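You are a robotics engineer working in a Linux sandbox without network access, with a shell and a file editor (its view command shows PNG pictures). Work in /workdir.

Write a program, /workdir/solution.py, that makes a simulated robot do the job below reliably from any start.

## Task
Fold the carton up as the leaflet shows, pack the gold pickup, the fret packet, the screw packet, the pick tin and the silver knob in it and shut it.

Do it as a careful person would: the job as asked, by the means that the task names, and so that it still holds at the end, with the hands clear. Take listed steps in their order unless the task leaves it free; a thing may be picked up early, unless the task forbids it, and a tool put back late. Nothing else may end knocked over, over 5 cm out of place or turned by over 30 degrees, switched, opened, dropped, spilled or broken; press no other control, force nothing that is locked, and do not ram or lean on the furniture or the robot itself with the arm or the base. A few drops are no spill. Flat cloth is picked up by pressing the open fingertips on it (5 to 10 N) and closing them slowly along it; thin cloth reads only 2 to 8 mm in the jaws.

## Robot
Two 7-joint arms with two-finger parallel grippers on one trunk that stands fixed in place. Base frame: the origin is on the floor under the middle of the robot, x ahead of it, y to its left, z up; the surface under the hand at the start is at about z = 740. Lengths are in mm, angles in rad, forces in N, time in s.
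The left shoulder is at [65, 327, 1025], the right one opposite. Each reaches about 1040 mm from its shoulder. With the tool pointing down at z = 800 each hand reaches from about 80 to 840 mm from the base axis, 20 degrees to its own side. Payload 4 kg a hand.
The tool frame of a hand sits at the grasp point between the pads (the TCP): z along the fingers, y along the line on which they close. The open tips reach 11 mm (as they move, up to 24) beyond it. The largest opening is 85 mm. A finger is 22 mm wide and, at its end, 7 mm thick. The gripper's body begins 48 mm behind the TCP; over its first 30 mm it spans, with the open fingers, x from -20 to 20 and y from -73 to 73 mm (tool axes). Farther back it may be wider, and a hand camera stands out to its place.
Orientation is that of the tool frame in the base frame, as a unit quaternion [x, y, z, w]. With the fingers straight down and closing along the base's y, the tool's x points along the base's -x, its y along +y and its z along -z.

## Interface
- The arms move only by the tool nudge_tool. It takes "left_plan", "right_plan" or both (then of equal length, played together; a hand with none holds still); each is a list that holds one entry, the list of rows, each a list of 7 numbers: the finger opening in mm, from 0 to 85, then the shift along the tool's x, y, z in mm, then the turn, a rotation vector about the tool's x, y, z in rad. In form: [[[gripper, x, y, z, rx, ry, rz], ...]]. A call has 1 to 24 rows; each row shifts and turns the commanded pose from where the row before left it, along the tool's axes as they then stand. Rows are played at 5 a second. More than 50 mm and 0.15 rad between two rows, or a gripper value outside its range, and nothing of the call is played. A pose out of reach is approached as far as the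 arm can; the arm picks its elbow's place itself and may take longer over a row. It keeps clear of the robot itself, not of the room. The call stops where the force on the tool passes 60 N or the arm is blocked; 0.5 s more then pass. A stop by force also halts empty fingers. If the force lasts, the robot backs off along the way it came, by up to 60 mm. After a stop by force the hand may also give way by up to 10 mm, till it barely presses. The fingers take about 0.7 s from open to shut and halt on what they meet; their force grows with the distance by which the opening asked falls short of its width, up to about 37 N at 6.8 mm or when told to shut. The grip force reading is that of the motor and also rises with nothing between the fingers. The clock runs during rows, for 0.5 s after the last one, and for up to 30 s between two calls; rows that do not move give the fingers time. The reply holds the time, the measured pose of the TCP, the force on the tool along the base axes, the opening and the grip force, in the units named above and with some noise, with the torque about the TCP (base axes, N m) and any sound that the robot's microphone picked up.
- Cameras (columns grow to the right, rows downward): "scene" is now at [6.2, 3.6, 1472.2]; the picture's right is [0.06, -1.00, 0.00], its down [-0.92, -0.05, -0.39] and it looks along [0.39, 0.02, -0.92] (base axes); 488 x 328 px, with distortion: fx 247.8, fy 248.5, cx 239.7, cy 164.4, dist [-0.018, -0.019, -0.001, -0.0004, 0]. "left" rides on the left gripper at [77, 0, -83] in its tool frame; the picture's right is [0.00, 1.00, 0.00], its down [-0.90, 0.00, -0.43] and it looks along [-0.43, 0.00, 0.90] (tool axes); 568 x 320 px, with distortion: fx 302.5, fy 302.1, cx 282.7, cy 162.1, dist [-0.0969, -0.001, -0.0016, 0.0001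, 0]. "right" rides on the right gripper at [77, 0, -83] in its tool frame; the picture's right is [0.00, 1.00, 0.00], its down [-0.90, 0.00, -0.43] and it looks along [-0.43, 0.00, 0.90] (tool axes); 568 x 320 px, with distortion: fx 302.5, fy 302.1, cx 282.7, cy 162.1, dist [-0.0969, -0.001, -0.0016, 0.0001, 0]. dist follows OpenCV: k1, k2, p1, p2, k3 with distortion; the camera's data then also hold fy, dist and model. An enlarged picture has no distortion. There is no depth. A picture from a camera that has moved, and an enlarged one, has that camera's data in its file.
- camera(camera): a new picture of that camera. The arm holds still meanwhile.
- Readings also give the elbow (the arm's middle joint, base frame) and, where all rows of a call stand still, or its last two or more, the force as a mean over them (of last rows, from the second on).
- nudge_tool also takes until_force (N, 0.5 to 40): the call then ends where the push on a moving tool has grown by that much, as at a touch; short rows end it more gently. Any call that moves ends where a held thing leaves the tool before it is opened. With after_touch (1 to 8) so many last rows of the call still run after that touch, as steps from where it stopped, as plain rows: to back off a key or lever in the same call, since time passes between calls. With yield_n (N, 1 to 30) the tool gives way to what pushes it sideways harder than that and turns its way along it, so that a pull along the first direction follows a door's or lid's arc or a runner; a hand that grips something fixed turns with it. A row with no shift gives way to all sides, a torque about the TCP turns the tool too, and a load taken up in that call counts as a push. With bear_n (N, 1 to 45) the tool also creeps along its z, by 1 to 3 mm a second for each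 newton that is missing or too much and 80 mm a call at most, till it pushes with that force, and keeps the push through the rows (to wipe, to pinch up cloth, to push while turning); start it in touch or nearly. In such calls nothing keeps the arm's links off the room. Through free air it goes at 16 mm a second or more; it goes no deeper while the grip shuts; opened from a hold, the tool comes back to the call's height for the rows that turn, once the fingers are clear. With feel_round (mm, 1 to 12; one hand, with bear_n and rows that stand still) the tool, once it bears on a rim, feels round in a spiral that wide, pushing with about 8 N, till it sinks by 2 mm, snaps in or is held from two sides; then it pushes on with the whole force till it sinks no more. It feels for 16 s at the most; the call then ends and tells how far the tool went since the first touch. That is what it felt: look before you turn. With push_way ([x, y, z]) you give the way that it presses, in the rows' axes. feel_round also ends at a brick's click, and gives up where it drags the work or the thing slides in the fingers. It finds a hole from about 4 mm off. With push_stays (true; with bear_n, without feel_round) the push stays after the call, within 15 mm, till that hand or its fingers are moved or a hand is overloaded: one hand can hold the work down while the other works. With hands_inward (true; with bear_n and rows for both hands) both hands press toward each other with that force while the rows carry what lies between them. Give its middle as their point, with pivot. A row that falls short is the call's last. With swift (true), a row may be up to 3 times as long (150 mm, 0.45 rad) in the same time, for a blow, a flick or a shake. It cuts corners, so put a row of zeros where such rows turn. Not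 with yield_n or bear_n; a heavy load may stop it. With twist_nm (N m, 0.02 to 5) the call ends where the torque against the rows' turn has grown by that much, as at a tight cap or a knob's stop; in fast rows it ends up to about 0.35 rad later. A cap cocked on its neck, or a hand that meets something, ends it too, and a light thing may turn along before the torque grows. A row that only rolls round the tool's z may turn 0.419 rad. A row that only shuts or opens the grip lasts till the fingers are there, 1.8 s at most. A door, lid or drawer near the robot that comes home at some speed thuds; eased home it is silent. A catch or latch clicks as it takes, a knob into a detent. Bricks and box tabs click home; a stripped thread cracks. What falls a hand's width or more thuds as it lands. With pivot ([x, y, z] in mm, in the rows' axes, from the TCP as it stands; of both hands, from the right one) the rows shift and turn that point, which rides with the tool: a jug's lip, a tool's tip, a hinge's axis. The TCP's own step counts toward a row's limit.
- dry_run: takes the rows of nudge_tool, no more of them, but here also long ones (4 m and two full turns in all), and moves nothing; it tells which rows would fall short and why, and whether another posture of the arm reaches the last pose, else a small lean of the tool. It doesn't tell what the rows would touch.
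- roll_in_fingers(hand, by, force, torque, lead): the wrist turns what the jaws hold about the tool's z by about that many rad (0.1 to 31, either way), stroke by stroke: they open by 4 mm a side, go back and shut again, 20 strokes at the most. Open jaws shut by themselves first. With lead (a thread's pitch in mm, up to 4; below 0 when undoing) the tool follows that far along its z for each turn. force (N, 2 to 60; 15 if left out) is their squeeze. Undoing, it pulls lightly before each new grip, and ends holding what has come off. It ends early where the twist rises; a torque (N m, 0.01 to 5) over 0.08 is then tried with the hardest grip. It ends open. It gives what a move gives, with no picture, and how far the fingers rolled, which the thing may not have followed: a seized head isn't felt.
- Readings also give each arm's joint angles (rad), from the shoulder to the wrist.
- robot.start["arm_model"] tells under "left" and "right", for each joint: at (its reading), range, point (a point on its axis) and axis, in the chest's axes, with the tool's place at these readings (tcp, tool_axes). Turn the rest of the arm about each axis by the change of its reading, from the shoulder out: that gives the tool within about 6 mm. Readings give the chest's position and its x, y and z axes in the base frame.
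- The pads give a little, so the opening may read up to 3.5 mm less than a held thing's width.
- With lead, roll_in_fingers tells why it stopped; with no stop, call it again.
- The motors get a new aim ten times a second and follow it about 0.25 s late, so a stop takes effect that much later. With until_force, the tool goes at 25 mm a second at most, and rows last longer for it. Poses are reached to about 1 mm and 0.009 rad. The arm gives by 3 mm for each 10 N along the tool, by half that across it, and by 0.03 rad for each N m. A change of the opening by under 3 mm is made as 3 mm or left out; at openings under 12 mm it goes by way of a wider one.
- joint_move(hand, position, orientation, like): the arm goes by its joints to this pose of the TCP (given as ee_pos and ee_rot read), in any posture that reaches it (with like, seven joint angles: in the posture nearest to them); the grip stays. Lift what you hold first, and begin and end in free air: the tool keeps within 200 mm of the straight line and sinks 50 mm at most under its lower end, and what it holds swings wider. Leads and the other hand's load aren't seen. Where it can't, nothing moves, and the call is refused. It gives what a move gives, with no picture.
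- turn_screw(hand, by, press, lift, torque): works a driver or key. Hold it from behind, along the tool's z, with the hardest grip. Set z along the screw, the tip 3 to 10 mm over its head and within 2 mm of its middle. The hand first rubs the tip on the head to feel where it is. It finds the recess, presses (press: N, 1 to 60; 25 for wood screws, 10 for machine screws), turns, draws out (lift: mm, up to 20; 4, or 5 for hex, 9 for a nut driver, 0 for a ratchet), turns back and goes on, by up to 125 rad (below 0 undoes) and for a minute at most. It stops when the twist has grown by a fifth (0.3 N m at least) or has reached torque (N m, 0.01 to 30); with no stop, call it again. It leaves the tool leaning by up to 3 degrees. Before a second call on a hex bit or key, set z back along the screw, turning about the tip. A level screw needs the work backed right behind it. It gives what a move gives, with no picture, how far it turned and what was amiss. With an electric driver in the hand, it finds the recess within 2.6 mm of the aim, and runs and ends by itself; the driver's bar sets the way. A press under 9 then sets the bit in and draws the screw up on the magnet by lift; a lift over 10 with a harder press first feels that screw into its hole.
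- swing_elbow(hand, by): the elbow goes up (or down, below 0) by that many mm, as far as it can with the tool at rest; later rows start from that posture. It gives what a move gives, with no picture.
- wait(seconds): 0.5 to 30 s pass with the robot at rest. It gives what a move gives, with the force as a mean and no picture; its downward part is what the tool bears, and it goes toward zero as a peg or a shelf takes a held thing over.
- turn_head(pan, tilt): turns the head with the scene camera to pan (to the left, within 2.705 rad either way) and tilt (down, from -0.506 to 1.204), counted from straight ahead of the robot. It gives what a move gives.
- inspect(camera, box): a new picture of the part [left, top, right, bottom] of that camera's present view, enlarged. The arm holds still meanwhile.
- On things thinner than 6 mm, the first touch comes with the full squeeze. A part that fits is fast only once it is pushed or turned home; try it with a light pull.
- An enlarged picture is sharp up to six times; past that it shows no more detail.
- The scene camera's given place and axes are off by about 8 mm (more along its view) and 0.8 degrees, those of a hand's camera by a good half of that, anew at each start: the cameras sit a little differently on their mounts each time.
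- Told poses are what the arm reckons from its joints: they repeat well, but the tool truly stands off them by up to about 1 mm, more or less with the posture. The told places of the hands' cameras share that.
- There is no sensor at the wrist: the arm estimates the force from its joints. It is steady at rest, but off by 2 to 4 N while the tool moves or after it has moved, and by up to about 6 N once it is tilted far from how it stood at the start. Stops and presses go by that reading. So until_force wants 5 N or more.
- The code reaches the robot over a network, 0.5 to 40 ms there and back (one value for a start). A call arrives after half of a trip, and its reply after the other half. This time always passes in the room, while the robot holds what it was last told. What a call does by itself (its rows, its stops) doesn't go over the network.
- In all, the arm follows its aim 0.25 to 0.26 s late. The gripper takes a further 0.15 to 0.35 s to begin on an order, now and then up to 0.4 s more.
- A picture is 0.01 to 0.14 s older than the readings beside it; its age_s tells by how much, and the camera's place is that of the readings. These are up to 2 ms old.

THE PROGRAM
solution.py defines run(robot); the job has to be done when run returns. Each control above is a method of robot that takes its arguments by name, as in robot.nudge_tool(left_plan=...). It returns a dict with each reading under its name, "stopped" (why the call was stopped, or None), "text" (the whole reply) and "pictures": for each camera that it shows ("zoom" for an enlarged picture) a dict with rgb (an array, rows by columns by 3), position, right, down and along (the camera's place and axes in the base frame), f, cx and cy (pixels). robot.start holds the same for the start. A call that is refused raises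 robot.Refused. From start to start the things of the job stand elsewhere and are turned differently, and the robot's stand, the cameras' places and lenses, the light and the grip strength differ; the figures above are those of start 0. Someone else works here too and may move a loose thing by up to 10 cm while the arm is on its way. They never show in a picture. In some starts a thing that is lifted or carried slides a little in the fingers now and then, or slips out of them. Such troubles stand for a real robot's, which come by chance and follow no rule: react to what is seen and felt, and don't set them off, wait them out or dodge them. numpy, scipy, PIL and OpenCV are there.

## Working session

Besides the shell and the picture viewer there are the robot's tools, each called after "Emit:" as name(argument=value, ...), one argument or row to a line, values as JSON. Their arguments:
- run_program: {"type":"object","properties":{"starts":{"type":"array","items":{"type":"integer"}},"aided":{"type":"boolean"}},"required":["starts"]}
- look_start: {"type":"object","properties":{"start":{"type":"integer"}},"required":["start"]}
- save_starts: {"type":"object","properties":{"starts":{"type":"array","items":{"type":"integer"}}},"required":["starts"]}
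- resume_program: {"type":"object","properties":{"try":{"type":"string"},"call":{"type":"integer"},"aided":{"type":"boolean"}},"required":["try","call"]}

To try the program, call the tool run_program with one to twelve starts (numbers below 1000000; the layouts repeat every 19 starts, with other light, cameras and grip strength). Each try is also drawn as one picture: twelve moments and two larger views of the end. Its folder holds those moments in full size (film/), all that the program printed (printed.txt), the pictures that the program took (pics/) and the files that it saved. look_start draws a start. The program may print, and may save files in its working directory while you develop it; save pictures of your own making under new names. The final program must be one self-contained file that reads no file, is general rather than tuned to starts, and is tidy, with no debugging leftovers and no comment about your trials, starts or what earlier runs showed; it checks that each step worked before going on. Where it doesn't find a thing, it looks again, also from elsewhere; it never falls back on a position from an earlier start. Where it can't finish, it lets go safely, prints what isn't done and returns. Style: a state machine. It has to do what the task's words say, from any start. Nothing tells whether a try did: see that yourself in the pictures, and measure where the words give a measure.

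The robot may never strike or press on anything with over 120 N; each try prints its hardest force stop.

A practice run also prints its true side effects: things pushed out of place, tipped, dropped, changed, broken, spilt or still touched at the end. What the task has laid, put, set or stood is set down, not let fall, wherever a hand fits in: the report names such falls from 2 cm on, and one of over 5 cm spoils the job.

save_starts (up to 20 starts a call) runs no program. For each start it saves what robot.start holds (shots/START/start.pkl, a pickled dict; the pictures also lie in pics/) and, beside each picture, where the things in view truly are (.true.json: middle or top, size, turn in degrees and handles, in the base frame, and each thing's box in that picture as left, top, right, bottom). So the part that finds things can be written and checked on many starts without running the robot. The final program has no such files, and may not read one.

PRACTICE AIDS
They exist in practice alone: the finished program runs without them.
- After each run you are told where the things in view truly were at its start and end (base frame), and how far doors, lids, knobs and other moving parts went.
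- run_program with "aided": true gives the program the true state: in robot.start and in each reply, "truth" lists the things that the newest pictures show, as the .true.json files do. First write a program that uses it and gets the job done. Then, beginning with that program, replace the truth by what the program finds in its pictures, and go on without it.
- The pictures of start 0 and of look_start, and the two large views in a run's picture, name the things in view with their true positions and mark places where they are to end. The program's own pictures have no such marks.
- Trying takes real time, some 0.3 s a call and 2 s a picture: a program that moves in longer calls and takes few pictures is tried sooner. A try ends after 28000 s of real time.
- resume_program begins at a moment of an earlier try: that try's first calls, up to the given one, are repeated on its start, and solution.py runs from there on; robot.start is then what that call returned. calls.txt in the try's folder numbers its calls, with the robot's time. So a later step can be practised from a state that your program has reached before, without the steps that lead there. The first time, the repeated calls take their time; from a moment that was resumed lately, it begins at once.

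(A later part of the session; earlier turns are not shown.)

```bash
cd /workdir; cat src/a_base.py src/b_carton.py
```

```text
"""Folds a mailer carton, packs five guitar parts in it and shuts it.

Lengths are in mm and angles in degrees. The carton's frame has its origin in the middle of the
base, X to the right and Y toward the lid. A crease angle is 0 where the card lies flat.
"""
import re
from typing import NamedTuple

import cv2
import numpy as np
from scipy import ndimage, optimize, sparse, spatial
from scipy.spatial.transform import Rotation

TABLE = 740.0
HANDS = ("left", "right")
OTHER = {"left": "right", "right": "left"}
SIGN = {"left": -1, "right": 1}
SHOULDER = {"left": np.array([65.0, 327.0, 1025.0]), "right": np.array([65.0, -327.0, 1025.0])}
WRIST, LEAST_STRETCH, MOST_STRETCH, TRUNK = 309.0, 265.0, 715.0, 210.0
POSTURE = [-0.3, 0.5, -0.8, 1.5, 0.35, 1.3, 2.55]
DOWN = np.array([[0.0, -1, 0], [-1, 0, 0], [0, 0, -1]])
TIP_HALF_WIDTH, TIP_THICKNESS = 11.0, 5.3


class Hitch(Exception):
    """A step went wrong and may be tried again."""


# ---------------------------------------------------------------- geometry

def sin(a):
    return np.sin(np.radians(a))


def cos(a):
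    return np.cos(np.radians(a))


def unit(v):
    return np.asarray(v, float) / np.linalg.norm(v)


def wrap(a, low=-180.0, period=360.0):
    return (a - low) % period + low


def turn(*vector):
    """The matrix of a rotation vector."""
    return cv2.Rodrigues(np.radians(np.array(vector, float)))[0]


def tip_reach(gap):
    """How far the fingertips stand beyond the TCP at this opening."""
    return float(np.interp(gap, [0, 20, 40, 50, 60, 72, 85], [24.4, 24.7, 23.0, 21.5, 19.4, 16.0, 11.2]))


class Pose(NamedTuple):
    """A hand's TCP, axes and opening."""
    p: np.ndarray
    R: np.ndarray
    gap: float

    def shifted(self, v):
        return self._replace(p=self.p + v)

    def raised(self, dz):
        return self.shifted([0, 0, dz])

    def above(self, height):
        return self.raised(max(0.0, TABLE + height - self.p[2]))

    def drawn(self, d):
        return self.shifted(-d * self.R[:, 2])

    def opened(self, gap):
        return self._replace(gap=gap)

    def stretch(self, hand):
        """The distance from the shoulder to the wrist."""
        return float(np.linalg.norm(self.drawn(WRIST).p - SHOULDER[hand]))


class Frame:
    """A frame on the table, in which hand poses are given by the place of the fingertips."""

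    def __init__(self, x, y, yaw=-90.0):
        self.place = np.array([x, y, yaw], float)
        self.origin, self.R = np.array([x, y, TABLE]), turn(0, 0, yaw)

    def point(self, v):
        return np.asarray(v, float) @ self.R.T + self.origin

    def vector(self, *v):
        return self.R @ v

    def local(self, p):
        return (np.asarray(p, float) - self.origin) @ self.R

    @staticmethod
    def axes(lean, roll):
        return turn(-lean[1], lean[0], 0) @ turn(0, 0, roll) @ DOWN

    def pose(self, tip, lean=(0, 0), roll=0, gap=0.0, pad=None):
        """The wrist leans toward X and Y by lean. With pad, tip is the pad of the finger on that side."""
        R = self.axes(lean, roll)
        side = 0 if pad is None else np.sign(R[:2, 1] @ pad) * gap / 2
        return Pose(self.point(tip - R @ [0, side, tip_reach(gap)]), self.R @ R, gap)

    def poke(self, point, normal, lean=(0, 0), roll=0):
        """Shut fingers that just touch a face at this point."""
        n = unit(normal)
        across = abs(n @ self.axes(lean, roll))
        return self.pose(point + n * (TIP_HALF_WIDTH * across[0] + TIP_THICKNESS * across[1]), lean, roll)


# ---------------------------------------------------------------- arms

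class Arms:
    """Moves the hands through poses given in the base frame."""

    # Turns are spread about the middle of each wrist's range, so that they never cross its ends.
    MIDDLE = {h: turn(0, 0, -90 - 110 * SIGN[h]) @ DOWN for h in HANDS}

    def __init__(self, robot):
        self.robot, self.reply, self.heard = robot, robot.start, ""
        self.aim = {h: self.measured(h) for h in HANDS}

    def measured(self, hand):
        R = Rotation.from_quat(self.reply[hand + "_ee_rot"]).as_matrix()
        return Pose(np.array(self.reply[hand + "_ee_pos"], float), R, float(np.clip(self.gap(hand), 0, 85)))

    def gap(self, hand):
        return float(self.reply[hand + "_gripper_width"])

    def lag(self, hand):
        """How far the hand is held off its aim."""
        return self.measured(hand).p - self.aim[hand].p

    def sync(self, *hands):
        for h in hands:
            self.aim[h] = self.measured(h).opened(self.aim[h].gap)

    def call(self, name, **arguments):
        reply = getattr(self.robot, name)(**arguments)
        if "left_ee_pos" in reply:
            self.reply = reply
        self.heard += "".join(re.findall(r"heard:.*", reply["text"]))
        return reply

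    def wait(self, seconds):
        self.call("wait", seconds=seconds)

    def jump(self, hand, pose):
        """Goes to a pose in free air and in the working posture."""
        try:
            self.call("joint_move", hand=hand, position=pose.p.tolist(), like=POSTURE,
                      orientation=Rotation.from_matrix(pose.R).as_quat().tolist())
            self.sync(hand)
        except self.robot.Refused:
            pass
        self.move(hand, [pose])

    def move(self, hand, way, **options):
        return self.go({hand: way}, **options)

    def go(self, ways, step=45.0, carrying=False, **options):
        """Plays a list of poses for each hand that moves; the shorter list rests at its end.

        Tells whether a touch that was asked for ended the move.
        """
        rows = self.spread(ways, step)
        while rows:
            count = len(rows) % 24 or 24
            plans = {h + "_plan": [self.relative([self.aim[h]] + [row[h] for row in rows[:count]])] for h in rows[0]}
            reply = self.call("nudge_tool", **plans, **options)
            stopped = reply["stopped"]
            number = re.search(r"row (\d+)", stopped or "")
            count = min(count, max(1, int(number[1]))) if number else count
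            self.aim.update(rows[count - 1])
            wanted, rows = dict(self.aim), rows[count:]
            short = [h for h in HANDS if h + " hand out of reach" in reply["text"]]
            self.sync(*(HANDS if stopped else short))
            if stopped and "as was asked" in stopped:
                return True
            if stopped and (carrying or "left the tool" not in stopped):
                raise Hitch(stopped.split(";")[0])
            if stopped or (short and rows):
                rows = self.spread({h: [row.get(h, wanted[h]) for row in rows] or [wanted[h]] for h in HANDS}, step)
        return False

    def spread(self, ways, step):
        """Cuts the ways into rows that are short enough for the robot."""
        rows, last = [], dict(self.aim)
        for i in range(max(map(len, ways.values()))):
            goal = {h: way[min(i, len(way) - 1)] for h, way in ways.items()}
            ends = {h: Rotation.from_matrix(self.MIDDLE[h].T @ np.array([last[h].R, goal[h].R])).as_rotvec(True)
                    for h in ways}
            length = max(max(np.linalg.norm(goal[h].p - last[h].p) / step, np.linalg.norm(b - a) / 8.2)
                         for h, (a, b) in ends.items())
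            for u in np.linspace(0, 1, int(length) + 2)[1:]:
                rows.append({h: Pose(last[h].p + u * (goal[h].p - last[h].p),
                                     self.MIDDLE[h] @ turn(*(a + u * (b - a))), goal[h].gap)
                             for h, (a, b) in ends.items()})
            last = goal
        return rows

    @staticmethod
    def relative(poses):
        return [[float(b.gap), *(a.R.T @ (b.p - a.p)).tolist(), *Rotation.from_matrix(a.R.T @ b.R).as_rotvec().tolist()]
                for a, b in zip(poses, poses[1:])]


# ---------------------------------------------------------------- the carton

CARD = 2.8
MID = CARD / 2
SIDE_X, SIDE_HEIGHT, EAR_Y = 101.5, 47.8, 65.8
BASE_Y, WALL, WALL_TOP, FRONT_EDGE = 69.1, 47.0, 6.9, 167.3
LID, FLAP, WING_X, WING = 128.2, 39.2, 97.2, 39.1
LID_Y, FLAP_Y = BASE_Y + WALL, BASE_Y + WALL + LID


class Panel(NamedTuple):
    parent: str
    hinge: tuple
    outward: tuple
    outline: np.ndarray


def band(half_near, near, half_far, far):
    return np.array([(-half_near, near), (half_near, near), (half_far, far), (-half_far, far)])


def blank_panels():
    """The panels of the flat blank, each after the one that it hangs on."""
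    inner = LID_Y + WALL_TOP
    panels = {
        "base": Panel("", (0, 0), (1, 0), band(SIDE_X, -BASE_Y, SIDE_X, BASE_Y)),
        "front wall": Panel("base", (0, -BASE_Y), (0, -1), band(103, -BASE_Y, 103, -LID_Y)),
        "wall top": Panel("front wall", (0, -LID_Y), (0, -1), band(100, -LID_Y, 100, -inner)),
        "inner wall": Panel("wall top", (0, -inner), (0, -1), band(99.5, -inner, 96.5, -FRONT_EDGE)),
        "back wall": Panel("base", (0, BASE_Y), (0, 1), band(SIDE_X, BASE_Y, SIDE_X, LID_Y)),
        "lid": Panel("back wall", (0, LID_Y), (0, 1), band(WING_X, LID_Y, WING_X, FLAP_Y)),
        "flap": Panel("lid", (0, FLAP_Y), (0, 1), band(93, FLAP_Y, 81, FLAP_Y + FLAP))}
    side = [(SIDE_X, -EAR_Y), (SIDE_X + SIDE_HEIGHT, -EAR_Y), (SIDE_X + SIDE_HEIGHT, EAR_Y), (SIDE_X, EAR_Y)]
    front_ear = [(104.5, -EAR_Y), (147, -EAR_Y), (147, -104), (138, -125), (104.5, -125)]
    back_ear = [(104.5, EAR_Y), (147, EAR_Y), (147, 100), (137.5, 120), (104.5, 120)]
    wing = [(WING_X, 122.3), (105, 124), (112, 129), (121, 138), (129, 151), (WING_X + WING, 165),
            (WING_X + WING, 222.5), (WING_X, 238)]
    for hand, s in SIGN.items():
        mirror = np.array([s, 1])
        panels[hand + " side"] = Panel("base", (s * SIDE_X, 0), (s, 0), mirror * side)
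        panels[hand + " front ear"] = Panel(hand + " side", (0, -EAR_Y), (0, -1), mirror * front_ear)
        panels[hand + " back ear"] = Panel(hand + " side", (0, EAR_Y), (0, 1), mirror * back_ear)
        panels[hand + " wing"] = Panel("lid", (s * WING_X, 0), (s, 0), mirror * wing)
    return panels


PANELS = blank_panels()


def fold(angles, name, points):
    """Where points of a flat panel come to lie at these crease angles."""
    while name != "base":
        panel = PANELS[name]
        hinge, (x, y), a = np.array([*panel.hinge, MID]), panel.outward, angles.get(name, 0.0)
        points, name = (points - hinge) @ turn(y * a, -x * a, 0).T + hinge, panel.parent
    return points


def prism(outline, *levels):
    return np.vstack([np.c_[outline, np.full(len(outline), z)] for z in levels])


def slabs(angles):
    """The corners of each panel."""
    return [fold(angles, name, prism(panel.outline, 0, CARD)) for name, panel in PANELS.items()]


def rim(outline, spacing):
    """Points along a polygon's sides, short of its corners, and the sides' directions."""
    points, ways = [], []
    for a, b in zip(outline, np.roll(outline, -1, 0)):
        count = int(np.linalg.norm(b - a) / spacing)
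        points += [a + (b - a) * (i + 1) / (count + 1) for i in range(count)]
        ways += [unit(b - a)] * count
    return np.array(points), np.array(ways)
```

```bash
cd /workdir; cat src/c_vision.py src/d_items.py
```

```text
# ---------------------------------------------------------------- pictures

class Camera:
    """What has been learnt about a camera: its true seat on the mount and how it renders the table."""

    def __init__(self, spread):
        self.mount, self.spread, self.green = np.zeros(6), np.repeat(spread, 3), None


class Picture:
    def __init__(self, data, camera):
        self.data, self.camera = data, camera
        self.axes = np.array([data["right"], data["down"], data["along"]], float)
        rgb = cv2.GaussianBlur(np.asarray(data["rgb"], np.float32), (0, 0), 0.7) + 4
        self.light = rgb.sum(2)
        red, green, blue = cv2.split(np.log(rgb))
        tone = np.dstack([green - red, green - blue])
        if camera.green is None:
            camera.green = self.commonest_green(tone)
        self.tone = tone - camera.green
        self.table = np.hypot(self.tone[..., 0] / 0.13, self.tone[..., 1] / 0.16) < 1
        self.card = np.hypot((self.tone[..., 0] + 0.41) / 0.17, (self.tone[..., 1] - 0.07) / 0.2) < 1

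    @staticmethod
    def commonest_green(tone):
        a, b = tone.reshape(-1, 2).T
        counts, across, down = np.histogram2d(a, b, 50, [[0.04, 0.54], [0.1, 0.6]])
        i, j = np.unravel_index(ndimage.gaussian_filter(counts, 2).argmax(), counts.shape)
        return np.array([across[i], down[j]], np.float32) + 0.005

    def seat(self, mount=None):
        mount = self.camera.mount if mount is None else mount
        return self.data["position"] + mount[:3] @ self.axes, turn(*mount[3:]) @ self.axes

    def project(self, points, mount=None):
        position, axes = self.seat(mount)
        d = (points - position) @ axes.T
        x, y = np.moveaxis(d[..., :2] / np.maximum(d[..., 2:], 1), -1, 0)
        k1, k2, p1, p2, k3 = self.data.get("dist", np.zeros(5))
        r = np.minimum(x * x + y * y, 2)
        x, y = x * k + 2 * p1 * x * y + p2 * (r + 2 * x * x), y * k + p1 * (r + 2 * y * y) + 2 * p2 * x * y
        return np.stack([self.data["cx"] + self.data["f"] * x,
                         self.data["cy"] + self.data.get("fy", self.data["f"]) * y], -1)

    def cast(self, points, height=0.0):
        """Where the rays through these points meet a level plane over the table."""
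        position = self.seat()[0]
        return position + (points - position) * (TABLE + height - position[2]) / (points[..., 2:] - position[2])

    def ground(self, pixel, height):
        """The point at this height over the table that a pixel shows."""
        position, axes = self.seat()
        aim = np.array(pixel, float)
        for _ in range(4):
            point = position + np.r_[(aim - [self.data["cx"], self.data["cy"]]) / self.data["f"], 1] @ axes * 100
            aim += pixel - self.project(point)
        return self.cast(point, height)

    def scale(self, point):
        """Pixels to the mm at a point."""
        position, axes = self.seat()
        return self.data["f"] / ((point - position) @ axes[2])

    @staticmethod
    def sample(image, pixels, outside=0.0):
        return cv2.remap(image.astype(np.float32), pixels.astype(np.float32), None, cv2.INTER_LINEAR,
                         borderValue=outside)

    def cover(self, solids):
        """The mask of convex solids given by their corners."""
        return hulls(self.table.shape, [self.project(s) for s in solids])


def hulls(shape, polygons):
    mask = np.zeros(shape, np.uint8)
    for corners in polygons:
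        hull = cv2.convexHull(np.round(16 * np.clip(corners, -1e4, 1e4)).astype(np.int32))
        cv2.fillConvexPoly(mask, hull, 1, shift=4)
    return mask


CELL = 4.0
GRID_X, GRID_Y = np.arange(100, 1100, CELL), np.arange(-640, 640, CELL)
GRID = np.stack(np.broadcast_arrays(GRID_X[:, None], GRID_Y, TABLE), -1)


def cells(points):
    """Column and row of points in the table's grid."""
    return (points[..., 1::-1] - [GRID_Y[0], GRID_X[0]]) / CELL


def search_carton(picture, angles, guess, yaws):
    """The place at which the carton's shape best matches the card seen against the table."""
    seen = picture.sample(picture.card * 1.0 - picture.table, picture.project(GRID))
    half, best = 90, (-np.inf, None)
    seen = np.pad(seen, half)
    for yaw in yaws:
        frame = Frame(*guess[:2], yaw)
        shape = hulls((2 * half + 1,) * 2,
                      [cells(picture.cast(frame.point(s))) - cells(frame.origin) + half for s in slabs(angles)])
        template = 2.0 * shape - cv2.dilate(shape, np.ones((11, 11), np.uint8))
        _, score, _, (j, i) = cv2.minMaxLoc(cv2.matchTemplate(seen, template.astype(np.float32), cv2.TM_CCORR))
        best = max(best, (score / abs(template).sum(), (GRID_X[i], GRID_Y[j], yaw)))
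    return np.array(best[1], float), best[0]


def outline_marks(picture, frame, angles, names, span):
    """Pairs points on the outline of these panels with the border of the table's colour nearby.

    Gives the points in the carton's frame, the pixels found, the outward normals and the number sought.
    """
    points, normals = [], []
    for name in names:
        flat, ways = rim(PANELS[name].outline, 5)
        low, high, ahead = (fold(angles, name, prism(p, z)) for p, z in ((flat, 0), (flat, CARD), (flat + ways, 0)))
        a, b, c = (picture.project(frame.point(p)) for p in (low, high, ahead))
        across = (c - a)[:, ::-1] * [1, -1] / np.linalg.norm(c - a + 1e-9, axis=1, keepdims=True)
        for n in (across, -across):
            points.append(np.where(((b - a) * n).sum(1, keepdims=True) > 0, high, low))
            normals.append(n)
    points, normals = np.vstack(points), np.vstack(normals)
    pixels, scale = picture.project(frame.point(points)), picture.scale(frame.origin)
    cover = picture.cover([frame.point(s) for s in slabs(angles)])
    beyond = pixels[:, None] + normals[:, None] * np.array([[2.0], [2 + 3 * scale], [2 + 6 * scale]])
    outer = picture.sample(cover, beyond, 1).max(1) < 0.5
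    points, normals, pixels = points[outer], normals[outer], pixels[outer]
    if not len(points):
        return points, pixels, normals, 0

    steps = np.arange(-round(span * scale) - 4, round(span * scale) + 4.1, 0.5)
    line = pixels[:, None] + steps[:, None] * normals[:, None]
    greenness = np.clip(picture.sample(picture.tone[..., 0], line), -0.5, 0.1)
    rise = ndimage.gaussian_filter1d(greenness, 2, order=1)
    table, card = picture.sample(picture.table, line), picture.sample(picture.card, line)
    rise *= (np.roll(table, -6, 1) > 0.5) & (np.roll(np.maximum(card, greenness < -0.25), 6, 1) > 0.5)
    rise[:, :7] = rise[:, -7:] = 0
    found = rise.max(1) > 0.02
    peak = np.clip(rise - 0.6 * rise.max(1, keepdims=True), 0, None)
    peak *= abs(np.arange(len(steps)) - rise.argmax(1)[:, None]) < 5
    offset = peak[found] @ steps / peak[found].sum(1)
    return points[found], pixels[found] + offset[:, None] * normals[found], normals[found], len(found)


def fit_outline(pictures, place, angles, names=tuple(PANELS), free_place=True, free_mount=False, spans=(12, 5, 3)):
    """Fits the carton's place, the camera's seat or both to the outline in pictures of one camera.

    Gives the place and the share of the outline that was met within 2 mm.
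    """
    camera = pictures[0].camera
    values = np.r_[place, camera.mount, 0.0]
    free = np.r_[[free_place] * 3, [free_mount] * 6, True]

    def misses(v):
        frame = Frame(*v[:3])
        return np.concatenate([((p.project(frame.point(points), v[3:9]) - pixels) * normals).sum(1)
                               / p.scale(frame.origin) + v[9] for p, (points, pixels, normals, _) in zip(pictures, marks)])

    def residuals(x):
        values[free] = x
        miss = misses(values)
        return np.r_[miss / (1 + (miss / (span / 4)) ** 2) ** 0.25 / 2, values[3:9] / camera.spread, values[9],
                     (values[:3] - place) / 100]

    for span in spans:
        marks = [outline_marks(p, Frame(*values[:3]), angles, names, span) for p in pictures]
        values[free] = optimize.least_squares(residuals, values[free], method="trf", x_scale="jac", max_nfev=15).x
        camera.mount = values[3:9].copy()
    return values[:3], (abs(misses(values)) < 2).sum() / max(20, sum(m[3] for m in marks))


class Eyes:
    def __init__(self, arms):
        self.arms, self.whole = arms, None
        self.cameras = {"scene": Camera([6.0, 0.7]), "left": Camera([4.0, 0.4]), "right": Camera([4.0, 0.4])}

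    def shoot(self, name):
        return Picture(self.arms.call("camera", camera=name)["pictures"][name], self.cameras[name])

    def turn_head(self, pan, tilt):
        self.arms.call("turn_head", pan=pan, tilt=tilt)
        self.whole = self.shoot("scene")

    def view(self, points, tiles=1):
        """An enlarged scene picture round these points, put together from tiles by tiles parts."""
        limit = np.array(self.whole.table.shape[::-1])
        pixels = np.clip(self.whole.project(points), 0, limit)
        size = limit * np.clip(np.ptp(pixels, axis=0) / limit, 0.2, 1).max()
        corner = np.clip((pixels.min(0) + pixels.max(0) - size) / 2, 0, limit - size)
        parts = []
        for index in np.ndindex(tiles, tiles):
            box = np.r_[corner + size * index / tiles - 3, corner + size * np.add(index, 1) / tiles + 3]
            box = np.clip(box, 0, np.r_[limit, limit]).astype(int).tolist()
            parts.append(self.arms.call("inspect", camera="scene", box=box)["pictures"]["zoom"])
        return Picture(self.stitch(parts), self.cameras["scene"])

    @staticmethod
    def stitch(parts):
        f = parts[0]["f"]
        starts = np.array([[-p["cx"], -p["cy"]] for p in parts]) * [[f / p["f"]] for p in parts]
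        ends = starts + [np.array(p["rgb"].shape[1::-1]) * f / p["f"] for p in parts]
        low = starts.min(0)
        canvas = np.zeros((*(ends.max(0) - low).astype(int)[::-1], 3), np.uint8)
        for part, start in zip(parts, starts):
            cv2.warpAffine(np.asarray(part["rgb"], np.uint8), np.c_[np.eye(2) * f / part["f"], start - low],
                           canvas.shape[1::-1], canvas, borderMode=cv2.BORDER_TRANSPARENT)
        return {**parts[0], "rgb": canvas, "cx": -low[0], "cy": -low[1]}


# ---------------------------------------------------------------- the things to pack

class Kind(NamedTuple):
    size: tuple
    round: bool
    colour: str
    slot: tuple


KINDS = {"fret packet": Kind((30, 70, 18), False, "teal", (-3.5, 12)),
         "gold pickup": Kind((37, 69, 23), False, "yellow", (-58, 16)),
         "pick tin": Kind((44, 44, 17), True, "red", (55, 28)),
         "screw packet": Kind((36, 50, 20), False, "yellow", (55, -24)),
         "silver knob": Kind((19, 19, 20), True, "silver", (-52, -34))}

# Least and greatest log(green / red) and log(green / blue), counted from those of the table.
COLOURS = {"teal": ((0.05, -1.0), (2.0, -0.12)), "yellow": ((-0.68, 0.36), (-0.2, 2.0)),
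           "red": ((-3.0, -0.4), (-0.6, 0.2)), "silver": ((-0.36, -0.35), (-0.12, 0.02))}


class Item(NamedTuple):
    """A thing as it lies: place is x, y and the direction of its width."""
    name: str
    place: np.ndarray
    size: tuple
    match: float = 0.0

    @property
    def round(self):
        return KINDS[self.name].round and abs(self.size[0] - self.size[1]) < 3

    def outline(self, margin=0.0):
        a, b = self.size[0] / 2 + margin, self.size[1] / 2 + margin
        around = np.arange(0, 360, 30)
        return a * np.c_[cos(around), sin(around)] if self.round else band(a, -b, a, b)

    def solid(self, margin=0.0):
        return Frame(*self.place).point(prism(self.outline(margin), 0, self.size[2]))

    def showing(self, margin=0.0):
        """The part that stands out in pictures: the knob's side mirrors whatever it stands on."""
        if KINDS[self.name].colour == "silver":
            return Frame(*self.place).point(prism(self.outline(margin), 14.5, 17))
        return self.solid(margin)


def climb(score, start, steps):
    """Maximises a function by trying steps along each axis and halving them."""
    best, value, steps = np.array(start, float), score(start), np.array(steps, float)
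    while steps[0] > 0.4:
        trials = [best + s * move for move in np.diag(steps) if move.any() for s in (1, -1)]
        values = [score(trial) for trial in trials]
        if max(values) > value:
            best, value = trials[np.argmax(values)], max(values)
        else:
            steps /= 2
    return best


def fit_item(picture, item, own, plain):
    """Lays a thing's shape over the pixels that may belong to it and rates the match."""
    middle = Frame(*item.place).point([0, 0, 10])
    half = int((20 + item.size[1] * 0.8) * picture.scale(middle))
    corner = np.round(picture.project(middle)).astype(int) - half
    window = np.dstack(np.meshgrid(*(c + np.arange(2 * half) for c in corner)))
    own, body = picture.sample(own, window), picture.sample(own | plain, window)
    clutter = np.maximum(body, 0.5 * picture.sample(~picture.table & ~picture.card, window, 2))

    def mask(place, margin=0.0):
        return hulls(own.shape, [picture.project(item._replace(place=place).showing(margin)) - corner]) > 0

    def score(place):
        inside = mask(place)
        return (body[inside] + 0.2 * own[inside]).sum() / max(inside.sum(), 1) + 0.3 * (inside * body).sum() / body.sum()

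    starts = [item.place] if item.round else [item.place + [0, 0, a] for a in range(0, 180, 15)]
    place = climb(score, max(starts, key=score), (4, 4, 0 if item.round else 8))
    inside, ring = mask(place), mask(place, 8) & ~mask(place, 3)
    if not mask(place, -3).any() or not ring.any():
        return item
    match = 2 * body[inside].mean() - 1 - clutter[ring].mean() - 2 * max(0.0, 0.25 - own[inside].mean())
    if KINDS[item.name].colour == "silver":
        # Unlike the other small parts, the dome has a highlight and no dark spot.
        light = picture.sample(picture.light, window, 1)
        around = np.median((light / (1 + 0.4 * picture.sample(picture.card, window)))[ring])
        dim, peak = np.percentile(light[mask(place, -3)], [10, 100]) / around
        match -= 2 * max(0.0, 1 - dim) + 0.7 * max(0.0, 2 - peak)
    return item._replace(place=place, match=float(match))


def find_items(picture, carton_cover, allowed, least=0.5):
    """The best match for each thing whose place is allowed, with no patch given to two of them."""
    near_carton = cv2.dilate(carton_cover, np.ones((5, 5), np.uint8)) > 0
    foreground = ~picture.table & ~(picture.card & near_carton)
    masks = {colour: foreground & (cv2.inRange(picture.tone, *bounds) > 0) for colour, bounds in COLOURS.items()}
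    masks["silver"] &= picture.light > 0.9 * cv2.blur(picture.light, (61, 61))
    plain = foreground & ~masks["teal"] & ~masks["yellow"] & ~masks["red"]
    fits = []
    for name, kind in KINDS.items():
        own, (w, l, h) = masks[kind.colour], kind.size
        patches = cv2.morphologyEx(own.astype(np.uint8), cv2.MORPH_OPEN, np.ones((3, 3), np.uint8))
        _, _, stats, middles = cv2.connectedComponentsWithStats(patches)
        for area, middle in zip(stats[1:, cv2.CC_STAT_AREA], middles[1:]):
            point = picture.ground(middle, h * 0.7)
            if not allowed(point) or not 0.1 < area / picture.scale(point) ** 2 / (w * l) < 5:
                continue
            fit = fit_item(picture, Item(name, np.r_[point[:2], 0], kind.size), own, plain)
            fits.append(fit)
            if 0.1 < fit.match < 0.7 and kind.colour != "silver":
                tipped = fit_item(picture, fit._replace(size=(h, l, w)), own, plain)
                fits.append(tipped._replace(match=tipped.match - 0.15))
    found = {}
    for fit in sorted(fits, key=lambda f: -f.match):
        taken = any(np.linalg.norm(fit.place[:2] - other.place[:2]) < 22 for other in found.values())
        if fit.match > least and fit.name not in found and not taken:
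            found[fit.name] = fit
    return found
```

```bash
cd /workdir; cat src/e_moves.py src/f_plan.py
```

```text
# ---------------------------------------------------------------- the hands' ways round the carton

class Edge(NamedTuple):
    """How a flat panel is taken up by its edge, and where the other hand pins the card meanwhile."""
    hand: str
    hinge: tuple
    width: float
    roll: float
    leans: tuple
    pin: tuple
    pin_lean: tuple


EDGES = {"inner wall": Edge("right", (20, -119.5), FRONT_EDGE - 119.5, -90, (20, 20), (-3, 45), (-3, 30)),
         "flap": Edge("left", (-30, FLAP_Y), FLAP, 90, (14, 14), (30, 150), (18, -20)),
         **{h + " side": Edge(h, (s * SIDE_X, 15), SIDE_HEIGHT, 0, (18, 30), (s * 4, -18), (-s * 25, -6))
            for h, s in SIGN.items()},
         **{h + " wing": Edge(h, (s * WING_X, 195), WING, 0, (18, 30), (-s * 5, 165), (-s * 25, -6))
            for h, s in SIGN.items()}}


def pad_at(frame, name, distance, z, lean=6.5, gap=36):
    """The outer finger's pad at this distance beyond a panel's crease."""
    edge, out = EDGES[name], np.array(PANELS[name].outward)
    return frame.pose([*(edge.hinge + distance * out), z], lean * out, edge.roll, gap, out)


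def load_way(frame, name, press):
    """The pad comes down beside the cut edge and presses against it."""
    w = EDGES[name].width
    return [pad_at(frame, name, w + d, z)
            for d, z in ((6, 30), (6, 5), (6, -1.5), (6, -1.5), (1, -1.5), (-2, -1.5), (-press, -1.5), (-press, -1.5))]


def flick_way(frame, name, press):
    """The pad swings the edge up by friction, far enough to leave the crease bent."""
    w = EDGES[name].width
    r = w - press
    return ([pad_at(frame, name, r * cos(a), (r + 4) * sin(a)) for a in (17, 36, 56)]
            + [pad_at(frame, name, r * cos(56), w + 12, 10)])


def under_way(frame, name):
    """The pad goes round the raised edge and in under it."""
    w, lean = EDGES[name].width, EDGES[name].leans[0]
    return [pad_at(frame, name, d, z, lean) for d, z in ((w + 11, w + 12), (w + 11, 4), (w - 10, 4))]


def arc_way(frame, name, angles):
    """The pad follows the panel's outer face through these crease angles."""
    r = EDGES[name].width - 10
    return [pad_at(frame, name, r * cos(a) + MID * sin(a), MID + r * sin(a) - MID * cos(a),
                   np.interp(a, [40, 100], EDGES[name].leans)) for a in angles]


def ear_way(frame, sx, sy, angles):
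    """Shut fingers swing an ear of a standing side inward."""
    way = []
    for a in angles:
        along, normal = np.array([-sx * sin(a), sy * cos(a)]), np.array([sx * cos(a), sy * sin(a)])
        tip = [sx * SIDE_X, sy * EAR_Y] + 44 * along + normal * (MID + abs(normal) @ [12, TIP_HALF_WIDTH])
        way.append(frame.pose([*tip, 12], (0, sy * np.interp(a, [0, 90], [0, 10]))))
    return way


def face_point(angles, name, y):
    """A point on the middle line of a panel's outer face, and that face's normal."""
    point, beyond = fold(angles, name, np.array([[0, y, 0], [0, y, -1.0]]))
    return point, beyond - point


def inner_wall_point(wall, top, r):
    return face_point({"front wall": wall, "wall top": top, "inner wall": top}, "inner wall", -LID_Y - WALL_TOP - r)


def front_way(frame):
    """The front finger's pad stands the front wall up by the inner wall."""
    return [frame.pose(inner_wall_point(wall, top, 32)[0] + [20, 0, 0], (0, -lean), -90, 40, (0, -1))
            for wall, top, lean in ((10, 5, 20), (20, 10, 20), (30, 14, 20), (42, 19, 20), (54, 23, 22), (66, 28, 26),
                                    (78, 33, 30), (88, 38, 30), (88, 45, 30))]


def roll_way(frame, half_rolled):
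    """The back finger rolls the inner wall over while the front finger keeps the front wall upright."""
    def by_back(y, z, lean, gap):
        return frame.pose([20, y, z], (0, -lean), -90, gap, (0, 1))

    def by_front(wall, off=0.0):
        point, normal = face_point({"front wall": wall}, "front wall", -BASE_Y - 24)
        return frame.pose(point + off * normal + [20, 0, 0], (0, -32), -90, 62, (0, -1))

    way = []
    for wall, top, lean, r in ((46, 18, 25, 34), (58, 23, 25, 35), (70, 28, 25, 36), (80, 32, 25, 36), (90, 37, 25, 36),
                               (90, 45, 22, 36), (90, 52, 18, 35), (90, 60, 12, 32), (90, 68, 6, 28)):
        point, normal = inner_wall_point(wall, top, r)
        _, y, z = point + normal * TIP_THICKNESS * max(0, -normal @ [0, cos(lean), sin(lean)])
        way += [by_back(y, z, lean, min(50, (y + 71) / cos(lean)) if top > 35 else 50)] * 2
    if half_rolled:
        way = [by_front(45, 14).shifted(frame.vector(0, -22, 90)), by_front(45, 14).shifted(frame.vector(0, -22, 35)),
               by_front(45, 14)] + [by_front(wall) for wall in (45, 60, 75, 88)] + way[12:]
    else:
        way = [by_back(-145, 115, 15, 50), by_back(-145, 64, 20, 50)] + way
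    return way + [by_back(-48.5, z, 0, 22) for z in (20, 20, 9, 9)]


def over_front(frame, x, z, gap, rock=0.0):
    """The jaws astride the doubled front wall."""
    return frame.pose([x, -BASE_Y + WALL_TOP / 2, z], (rock, 0), -90, gap)


def with_back_wall(frame, pose, angle):
    """A pose over the flat lid, carried along as the back wall rises."""
    hinge, R = frame.point([0, BASE_Y, MID]), frame.R @ turn(angle, 0, 0) @ frame.R.T
    return Pose(hinge + R @ (pose.p - hinge), R @ pose.R, pose.gap)


def behind_lid(frame, x, angles, lean, roll):
    """Shut fingers behind the lid's far end as lid and back wall swing up as one."""
    way = []
    for a in angles:
        y, z = [BASE_Y, MID] + 174 * np.array([cos(a), sin(a)]) - 20 * np.array([sin(lean), cos(lean)])
        way.append(frame.poke(np.array([x, y, max(z, 3)]), [0, cos(lean), -sin(lean)], (0, lean), roll))
    return way


def on_lid(frame, x, back, lid, lean, roll):
    """Shut fingers on the lid's outer face."""
    point, normal = face_point({"back wall": back, "lid": lid}, "lid", LID_Y + 106)
    return frame.poke(point + [x, 0, 0], normal, (0, lean), roll)


def on_flap(frame, lid, flap, off=0.0, shift=0.0):
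    """The rear edge of the shut fingertips on the flap's outer face."""
    point, normal = face_point({"back wall": 90, "lid": lid, "flap": flap}, "flap", FLAP_Y + 27)
    return rear_edge(frame, *(point + off * normal + [0, shift, 0])[1:])


def rear_edge(frame, y, z):
    return frame.pose([0, y - TIP_HALF_WIDTH * cos(10), z - TIP_HALF_WIDTH * sin(10)], (0, -10))


def astride_lid(frame, lid, back=0.0):
    """One fingertip backs the back wall while the other holds the lid down."""
    rear = np.array([0, BASE_Y + MID + back, 35.0])
    point, normal = face_point({"back wall": 90, "lid": lid}, "lid", LID_Y)
    lean = 90 - lid + np.degrees(np.arcsin((point - rear) @ normal / 70))
    return frame.pose(rear, (0, lean), 90, 70, (0, 1))


# ---------------------------------------------------------------- planning

def distance_to(mask):
    return ndimage.distance_transform_edt(mask == 0) * CELL if mask.any() else np.full(mask.shape, 1e3)


def footprint(solids):
    return hulls(GRID.shape[:2], [cells(s) for s in solids])


def lookup(field, points):
    column, row = np.moveaxis(np.round(cells(points)).astype(int), -1, 0)
    return field[np.clip(row, 0, field.shape[0] - 1), np.clip(column, 0, field.shape[1] - 1)]


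def placed(places, points):
    """Flat points of the carton at each of many places."""
    c, s = cos(places[..., 2:]), sin(places[..., 2:])
    x, y = np.transpose(points)
    return np.stack([places[..., :1] + c * x - s * y, places[..., 1:2] + s * x + c * y], -1)


class TableMap:
    """Distances to the table's edge, to the things that must stay put and to the things to pack."""

    def __init__(self, picture, frame, angles, items):
        self.frame, self.items = frame, items
        self.solids = [frame.point(s) for s in slabs(angles)]
        pixels = picture.project(GRID)
        table = picture.sample(picture.table, pixels) > 0.5
        known = picture.sample(picture.cover(self.solids + [item.solid() for item in items.values()]), pixels) > 0
        top = hulls(table.shape, [np.argwhere(self.large(ndimage.binary_opening(table), 150))[:, ::-1]])
        self.edge = distance_to(1 - top) - distance_to(top)
        fixed = ndimage.binary_opening((self.edge > 10) & ~table & (distance_to(known) > 9), np.ones((2, 2)))
        self.low, self.tall = distance_to(fixed), distance_to(self.large(fixed, 900))
        self.to_item = {name: distance_to(footprint([item.solid()])) for name, item in items.items()}
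        self.walls = np.vstack([frame.point(fold(angles, name, prism(rim(panel.outline, 5)[0], MID)))
                                for name, panel in PANELS.items()])

    @staticmethod
    def large(mask, least):
        labels = ndimage.label(mask)[0]
        return mask & (np.bincount(labels.ravel()) >= least)[labels]

    def room(self, pose, apart_from):
        """The least gap between a hand and anything but the named thing."""
        half, tip = pose.gap / 2, tip_reach(pose.gap)
        balls = np.array([(x, s * (half + y), tip + z, r) for s in (1, -1) for x, y, z, r in FINGER_BALLS] + HAND_BALLS)
        middles, radii = balls[:, :3] @ pose.R.T + pose.p, balls[:, 3]
        height = middles[:, 2] - radii - TABLE
        near = np.min([lookup(field, middles) for name, field in self.to_item.items() if name != apart_from]
                      + [lookup(self.low, middles)], 0)
        gaps = np.minimum(np.maximum(near - radii, height - 26), lookup(self.tall, middles) - radii)
        walls = spatial.distance.cdist(middles, self.walls[self.walls[:, 2] > TABLE + 6])
        return min(gaps.min(), (walls.min(1, initial=1e3) - radii).min(), height[-len(HAND_BALLS):].min())


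# The hand as balls: x, y, z and radius in the tool's axes, those of a finger counted from its pad's end.
FINGER_BALLS = [(-5, 5, -7, 7), (5, 5, -7, 7), (0, 6, -25, 11), (0, 16, -50, 17)]
HAND_BALLS = [(0, 55, -62, 20), (0, -55, -62, 20), (0, 0, -90, 42), (0, 0, -140, 48), (0, 0, -200, 48),
              (0, 0, -260, 48), (80, 0, -100, 24), (55, 30, -153, 28), (55, -30, -153, 28), (-45, 0, -104, 22)]


class Site(NamedTuple):
    """What a stage of the work asks of the carton's place. Points are in the carton's frame."""
    ideal: tuple
    least: tuple
    most: tuple
    clear: list
    headroom: list
    carried: list
    extremes: list


def strip(a, b):
    return list(np.linspace(a, b, int(np.linalg.norm(np.subtract(b, a)) / 15) + 2))


HOME = Frame(0, 0, 0)
BLANK_SITE = Site((465, 165, -90), (440, 20, -106), (530, 270, -76),
                  clear=strip((-180, -110), (-180, 110)) + strip((180, -110), (180, 110)) + strip((0, -195), (40, -195)),
                  headroom=strip((-200, 190), (200, 190)),
                  carried=[(5, -180), (35, -180), (-162, 0), (-162, 30), (162, 0), (162, 30), (-95, -90), (95, -90),
                           (-110, 230), (110, 230)],
                  extremes=[("right", ear_way(HOME, 1, 1, [140])[0]), ("left", ear_way(HOME, -1, -1, [90])[0]),
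                            ("left", HOME.pose([-3, 45, 0], (-3, 30))), ("right", under_way(HOME, "inner wall")[1])])
BOX_SITE = Site((395, 180, -90), (360, 40, -102), (430, 270, -78),
                clear=strip((-160, 100), (-160, 220)) + strip((160, 100), (160, 220)) + strip((-60, 305), (0, 305)),
                headroom=strip((-90, 340), (70, 340)) + strip((-240, 230), (240, 230)),
                carried=[(-100, -68), (100, -68), (-148, 182), (-148, 208), (148, 182), (148, 208), (-30, 297)],
                extremes=[("left", behind_lid(HOME, -30, [14], 22, 0)[0]), ("right", HOME.pose([-58, 16, 30])),
                          ("right", flick_way(HOME, "right wing", 10)[2]), ("left", HOME.pose([-96, 130, 110], (4, -37))),
                          ("right", HOME.pose([0, -85, 15], (12, -12)))])


class Route:
    """The best place for a stage of the work and a clear way there for the carton."""

    def __init__(self, table, site, goal=None):
        self.table, self.site, start = table, site, table.frame.place
        shape = footprint(table.solids)
        border = max(cv2.findContours(shape, cv2.RETR_EXTERNAL, cv2.CHAIN_APPROX_NONE)[0], key=len)[::4, 0]
        self.border = table.frame.local(GRID[border[:, 1], border[:, 0]])[:, :2]
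        self.to_items = np.min([*table.to_item.values(), np.full(shape.shape, 1e3)], 0)
        steps = np.array([10.0, 10.0, 4.0])
        origin = start if goal is None else goal
        ranges = [o + d * np.arange(np.floor((min(a, s) - o) / d) - 3, np.ceil((max(b, s) - o) / d) + 4)
                  for a, b, s, o, d in zip(site.least, site.most, start, origin, steps)]
        nodes = np.stack(np.meshgrid(*ranges, indexing="ij"), -1)
        index = np.arange(nodes[..., 0].size).reshape(nodes.shape[:3])
        nodes = nodes.reshape(-1, 3)
        a = np.concatenate([np.delete(index, -1, k).ravel() for k in range(3)])
        b = np.concatenate([np.delete(index, 0, k).ravel() for k in range(3)])
        toll = 1 + self.risk(nodes)
        graph = sparse.csr_matrix(((toll[a] + toll[b]) / 2, (a, b)), shape=(len(nodes),) * 2)
        first = np.linalg.norm((nodes - start) / steps, axis=1).argmin()
        cost, before = sparse.csgraph.dijkstra(graph, False, first, return_predecessors=True)
        if goal is None:
            ends = np.flatnonzero(((nodes >= site.least) & (nodes <= site.most)).all(1))
            way = [ends[np.argmin(0.05 * cost[ends] + self.unfitness(nodes[ends]))]]
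        else:
            way = [np.linalg.norm(nodes - goal, axis=1).argmin()]
        while way[-1] != first:
            way.append(before[way[-1]])
        self.way, self.goal = nodes[way[::-1]], nodes[way[0]]

    def risk(self, places):
        border = placed(places, self.border)
        fixed, loose, edge = (lookup(f, border).min(-1) for f in (self.table.low, self.to_items, self.table.edge))
        return np.maximum(0, 22 - fixed) ** 2 + 0.5 * np.maximum(0, 18 - loose) + 0.3 * np.maximum(0, -40 - edge)

    def unfitness(self, places):
        table, site = self.table, self.site
        clear = placed(places, np.vstack([self.border, site.clear]))
        lacks = [18 - lookup(table.low, clear), 12 - lookup(table.tall, placed(places, site.headroom)),
                 12 - lookup(table.edge, placed(places, site.carried))]
        for hand, pose in site.extremes:
            wrist = pose.drawn(WRIST).p
            over = placed(places, [wrist[:2]])
            stretch = np.hypot(np.linalg.norm(over - SHOULDER[hand][:2], axis=-1), wrist[2] - SHOULDER[hand][2])
            lacks += [stretch - MOST_STRETCH, LEAST_STRETCH - stretch, TRUNK - np.linalg.norm(over, axis=-1)]
        crowding = sum(np.clip(20 - lookup(field, clear).min(-1), 0, 10) for field in table.to_item.values())
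        return ((((places - site.ideal) / [20, 45, 6]) ** 2).sum(-1) + 0.4 * crowding
                + sum(0.15 * np.maximum(0, lack.max(-1)) ** 2 for lack in lacks))

    def leg(self, longest):
        """The farthest place on the way that a straight move of this length reaches as safely."""
        start, risks = self.table.frame.place, self.risk(self.way)
        for i in range(len(self.way) - 1, 0, -1):
            if self.risk(np.linspace(start, self.way[i], 15)).max() <= risks[:i + 1].max() + 2:
                break
        else:
            i = min(1, len(self.way) - 1)
        move = self.way[i] - start
        return start + move * min(1, longest / max(travel(move), 1))

    def swept(self):
        """The cells that the carton and the hands will need."""
        last = np.vstack([self.border, self.site.clear])
        return footprint([*placed(self.way, self.border), placed(self.goal, last)])

    def in_the_way(self):
        """The things that the carton would come nearer to than is safe."""
        last = placed(self.goal, np.vstack([self.border, self.site.clear]))
        inside = footprint([self.table.frame.point(prism(self.border, 0))])
        names = []
        for name, field in self.table.to_item.items():
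            gaps = lookup(field, placed(self.way, self.border)).min(-1)
            on_card = lookup(inside, self.table.items[name].place) and gaps[0] > 14
            if on_card or lookup(field, last).min() < 10 or gaps.min() < min(6, gaps[0] - 3):
                names.append(name)
        return names


def travel(move):
    """The length of a move of the carton, its turn included."""
    return float(np.hypot(*move[:2]) + 1.6 * abs(move[2]))


class Grasp(NamedTuple):
    """A way to take a thing: the direction in which the jaws close, the lean and the openings."""
    item: Item
    yaw: float
    lean: tuple
    width: float
    gap: float

    @property
    def upright(self):
        return self.lean == (0, 0) and self.width == self.item.size[0]

    def pose(self, place=None, yaw=None, floor=0.0):
        frame = Frame(*(self.item.place if place is None else place)[:2], self.yaw if yaw is None else yaw)
        z = floor + 4.5 + TIP_HALF_WIDTH * abs(sin(self.lean[1])) + (self.width / 2 + 5) * abs(sin(self.lean[0]))
        return frame.pose([0, z * np.tan(np.radians(self.lean[1])) - 10 * sin(self.lean[1]), z], self.lean,
                          gap=self.width).opened(self.gap)


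def in_reach(pose):
    return LEAST_STRETCH < pose.stretch("right") < MOST_STRETCH and np.hypot(*pose.drawn(WRIST).p[:2]) > TRUNK


def best_grasp(table, item):
    """The cost and the grasp by which the right hand takes a thing most safely."""
    if item.round:
        ways = [(yaw, item.size[0]) for yaw in range(-90, -290, -15)]
    else:
        ways = [(wrap(item.place[2] + 90 * k, -290), item.size[k % 2]) for k in range(4)]
    options = []
    for yaw, width in ways:
        for lean in ((side, pitch) for side in (0, -8, 8) for pitch in range(-50, 51, 5)):
            effort = (abs(lean[1]) + 3 * abs(lean[0]) + 30 * (lean != (0, 0)) + 45 * (width != item.size[0])
                      + abs(yaw + 110) / 60)
            options += [(effort + 10 * (spare < 20), Grasp(item, yaw, lean, width, min(85, width + spare)))
                        for spare in (26, 12) if yaw <= -80]
    best = (np.inf, None)
    for effort, grasp in sorted(options, key=lambda option: option[0]):
        if effort >= best[0]:
            break
        pose = grasp.pose()
        if in_reach(pose) and in_reach(pose.raised(80)):
            room = min(table.room(pose.raised(dz), item.name) for dz in (0, 40, 80))
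            best = min(best, (effort + max(0, 8 - room) ** 2, grasp), key=lambda option: option[0])
    return best


def free_spot(table, grasp, needed):
    """The nearest place with room round it, off the needed cells, from which a thing is easy to take."""
    others = [field for name, field in table.to_item.items() if name != grasp.item.name]
    room = np.min([table.low, table.tall - 60, table.edge + 15, distance_to(needed), *others], 0)
    room -= grasp.item.size[1] / 2
    upright = np.linalg.norm(GRID[..., :2] - SHOULDER["right"][:2], axis=-1)
    cost = (np.linalg.norm(GRID[..., :2] - grasp.item.place[:2], axis=-1) + 0.5 * np.maximum(0, 45 - room) ** 2
            + 20 * np.maximum(0, abs(upright - 490) - 170))[::3, ::3]
    for point in GRID[::3, ::3].reshape(-1, 3)[np.argsort(cost, None)[:400]]:
        pose = grasp.pose(point)
        if in_reach(pose) and in_reach(pose.raised(80)) and lookup(room, point) > 10 \
                and table.room(pose, grasp.item.name) > 5:
            return point
    raise Hitch(f"there is no free place for the {grasp.item.name}")
```

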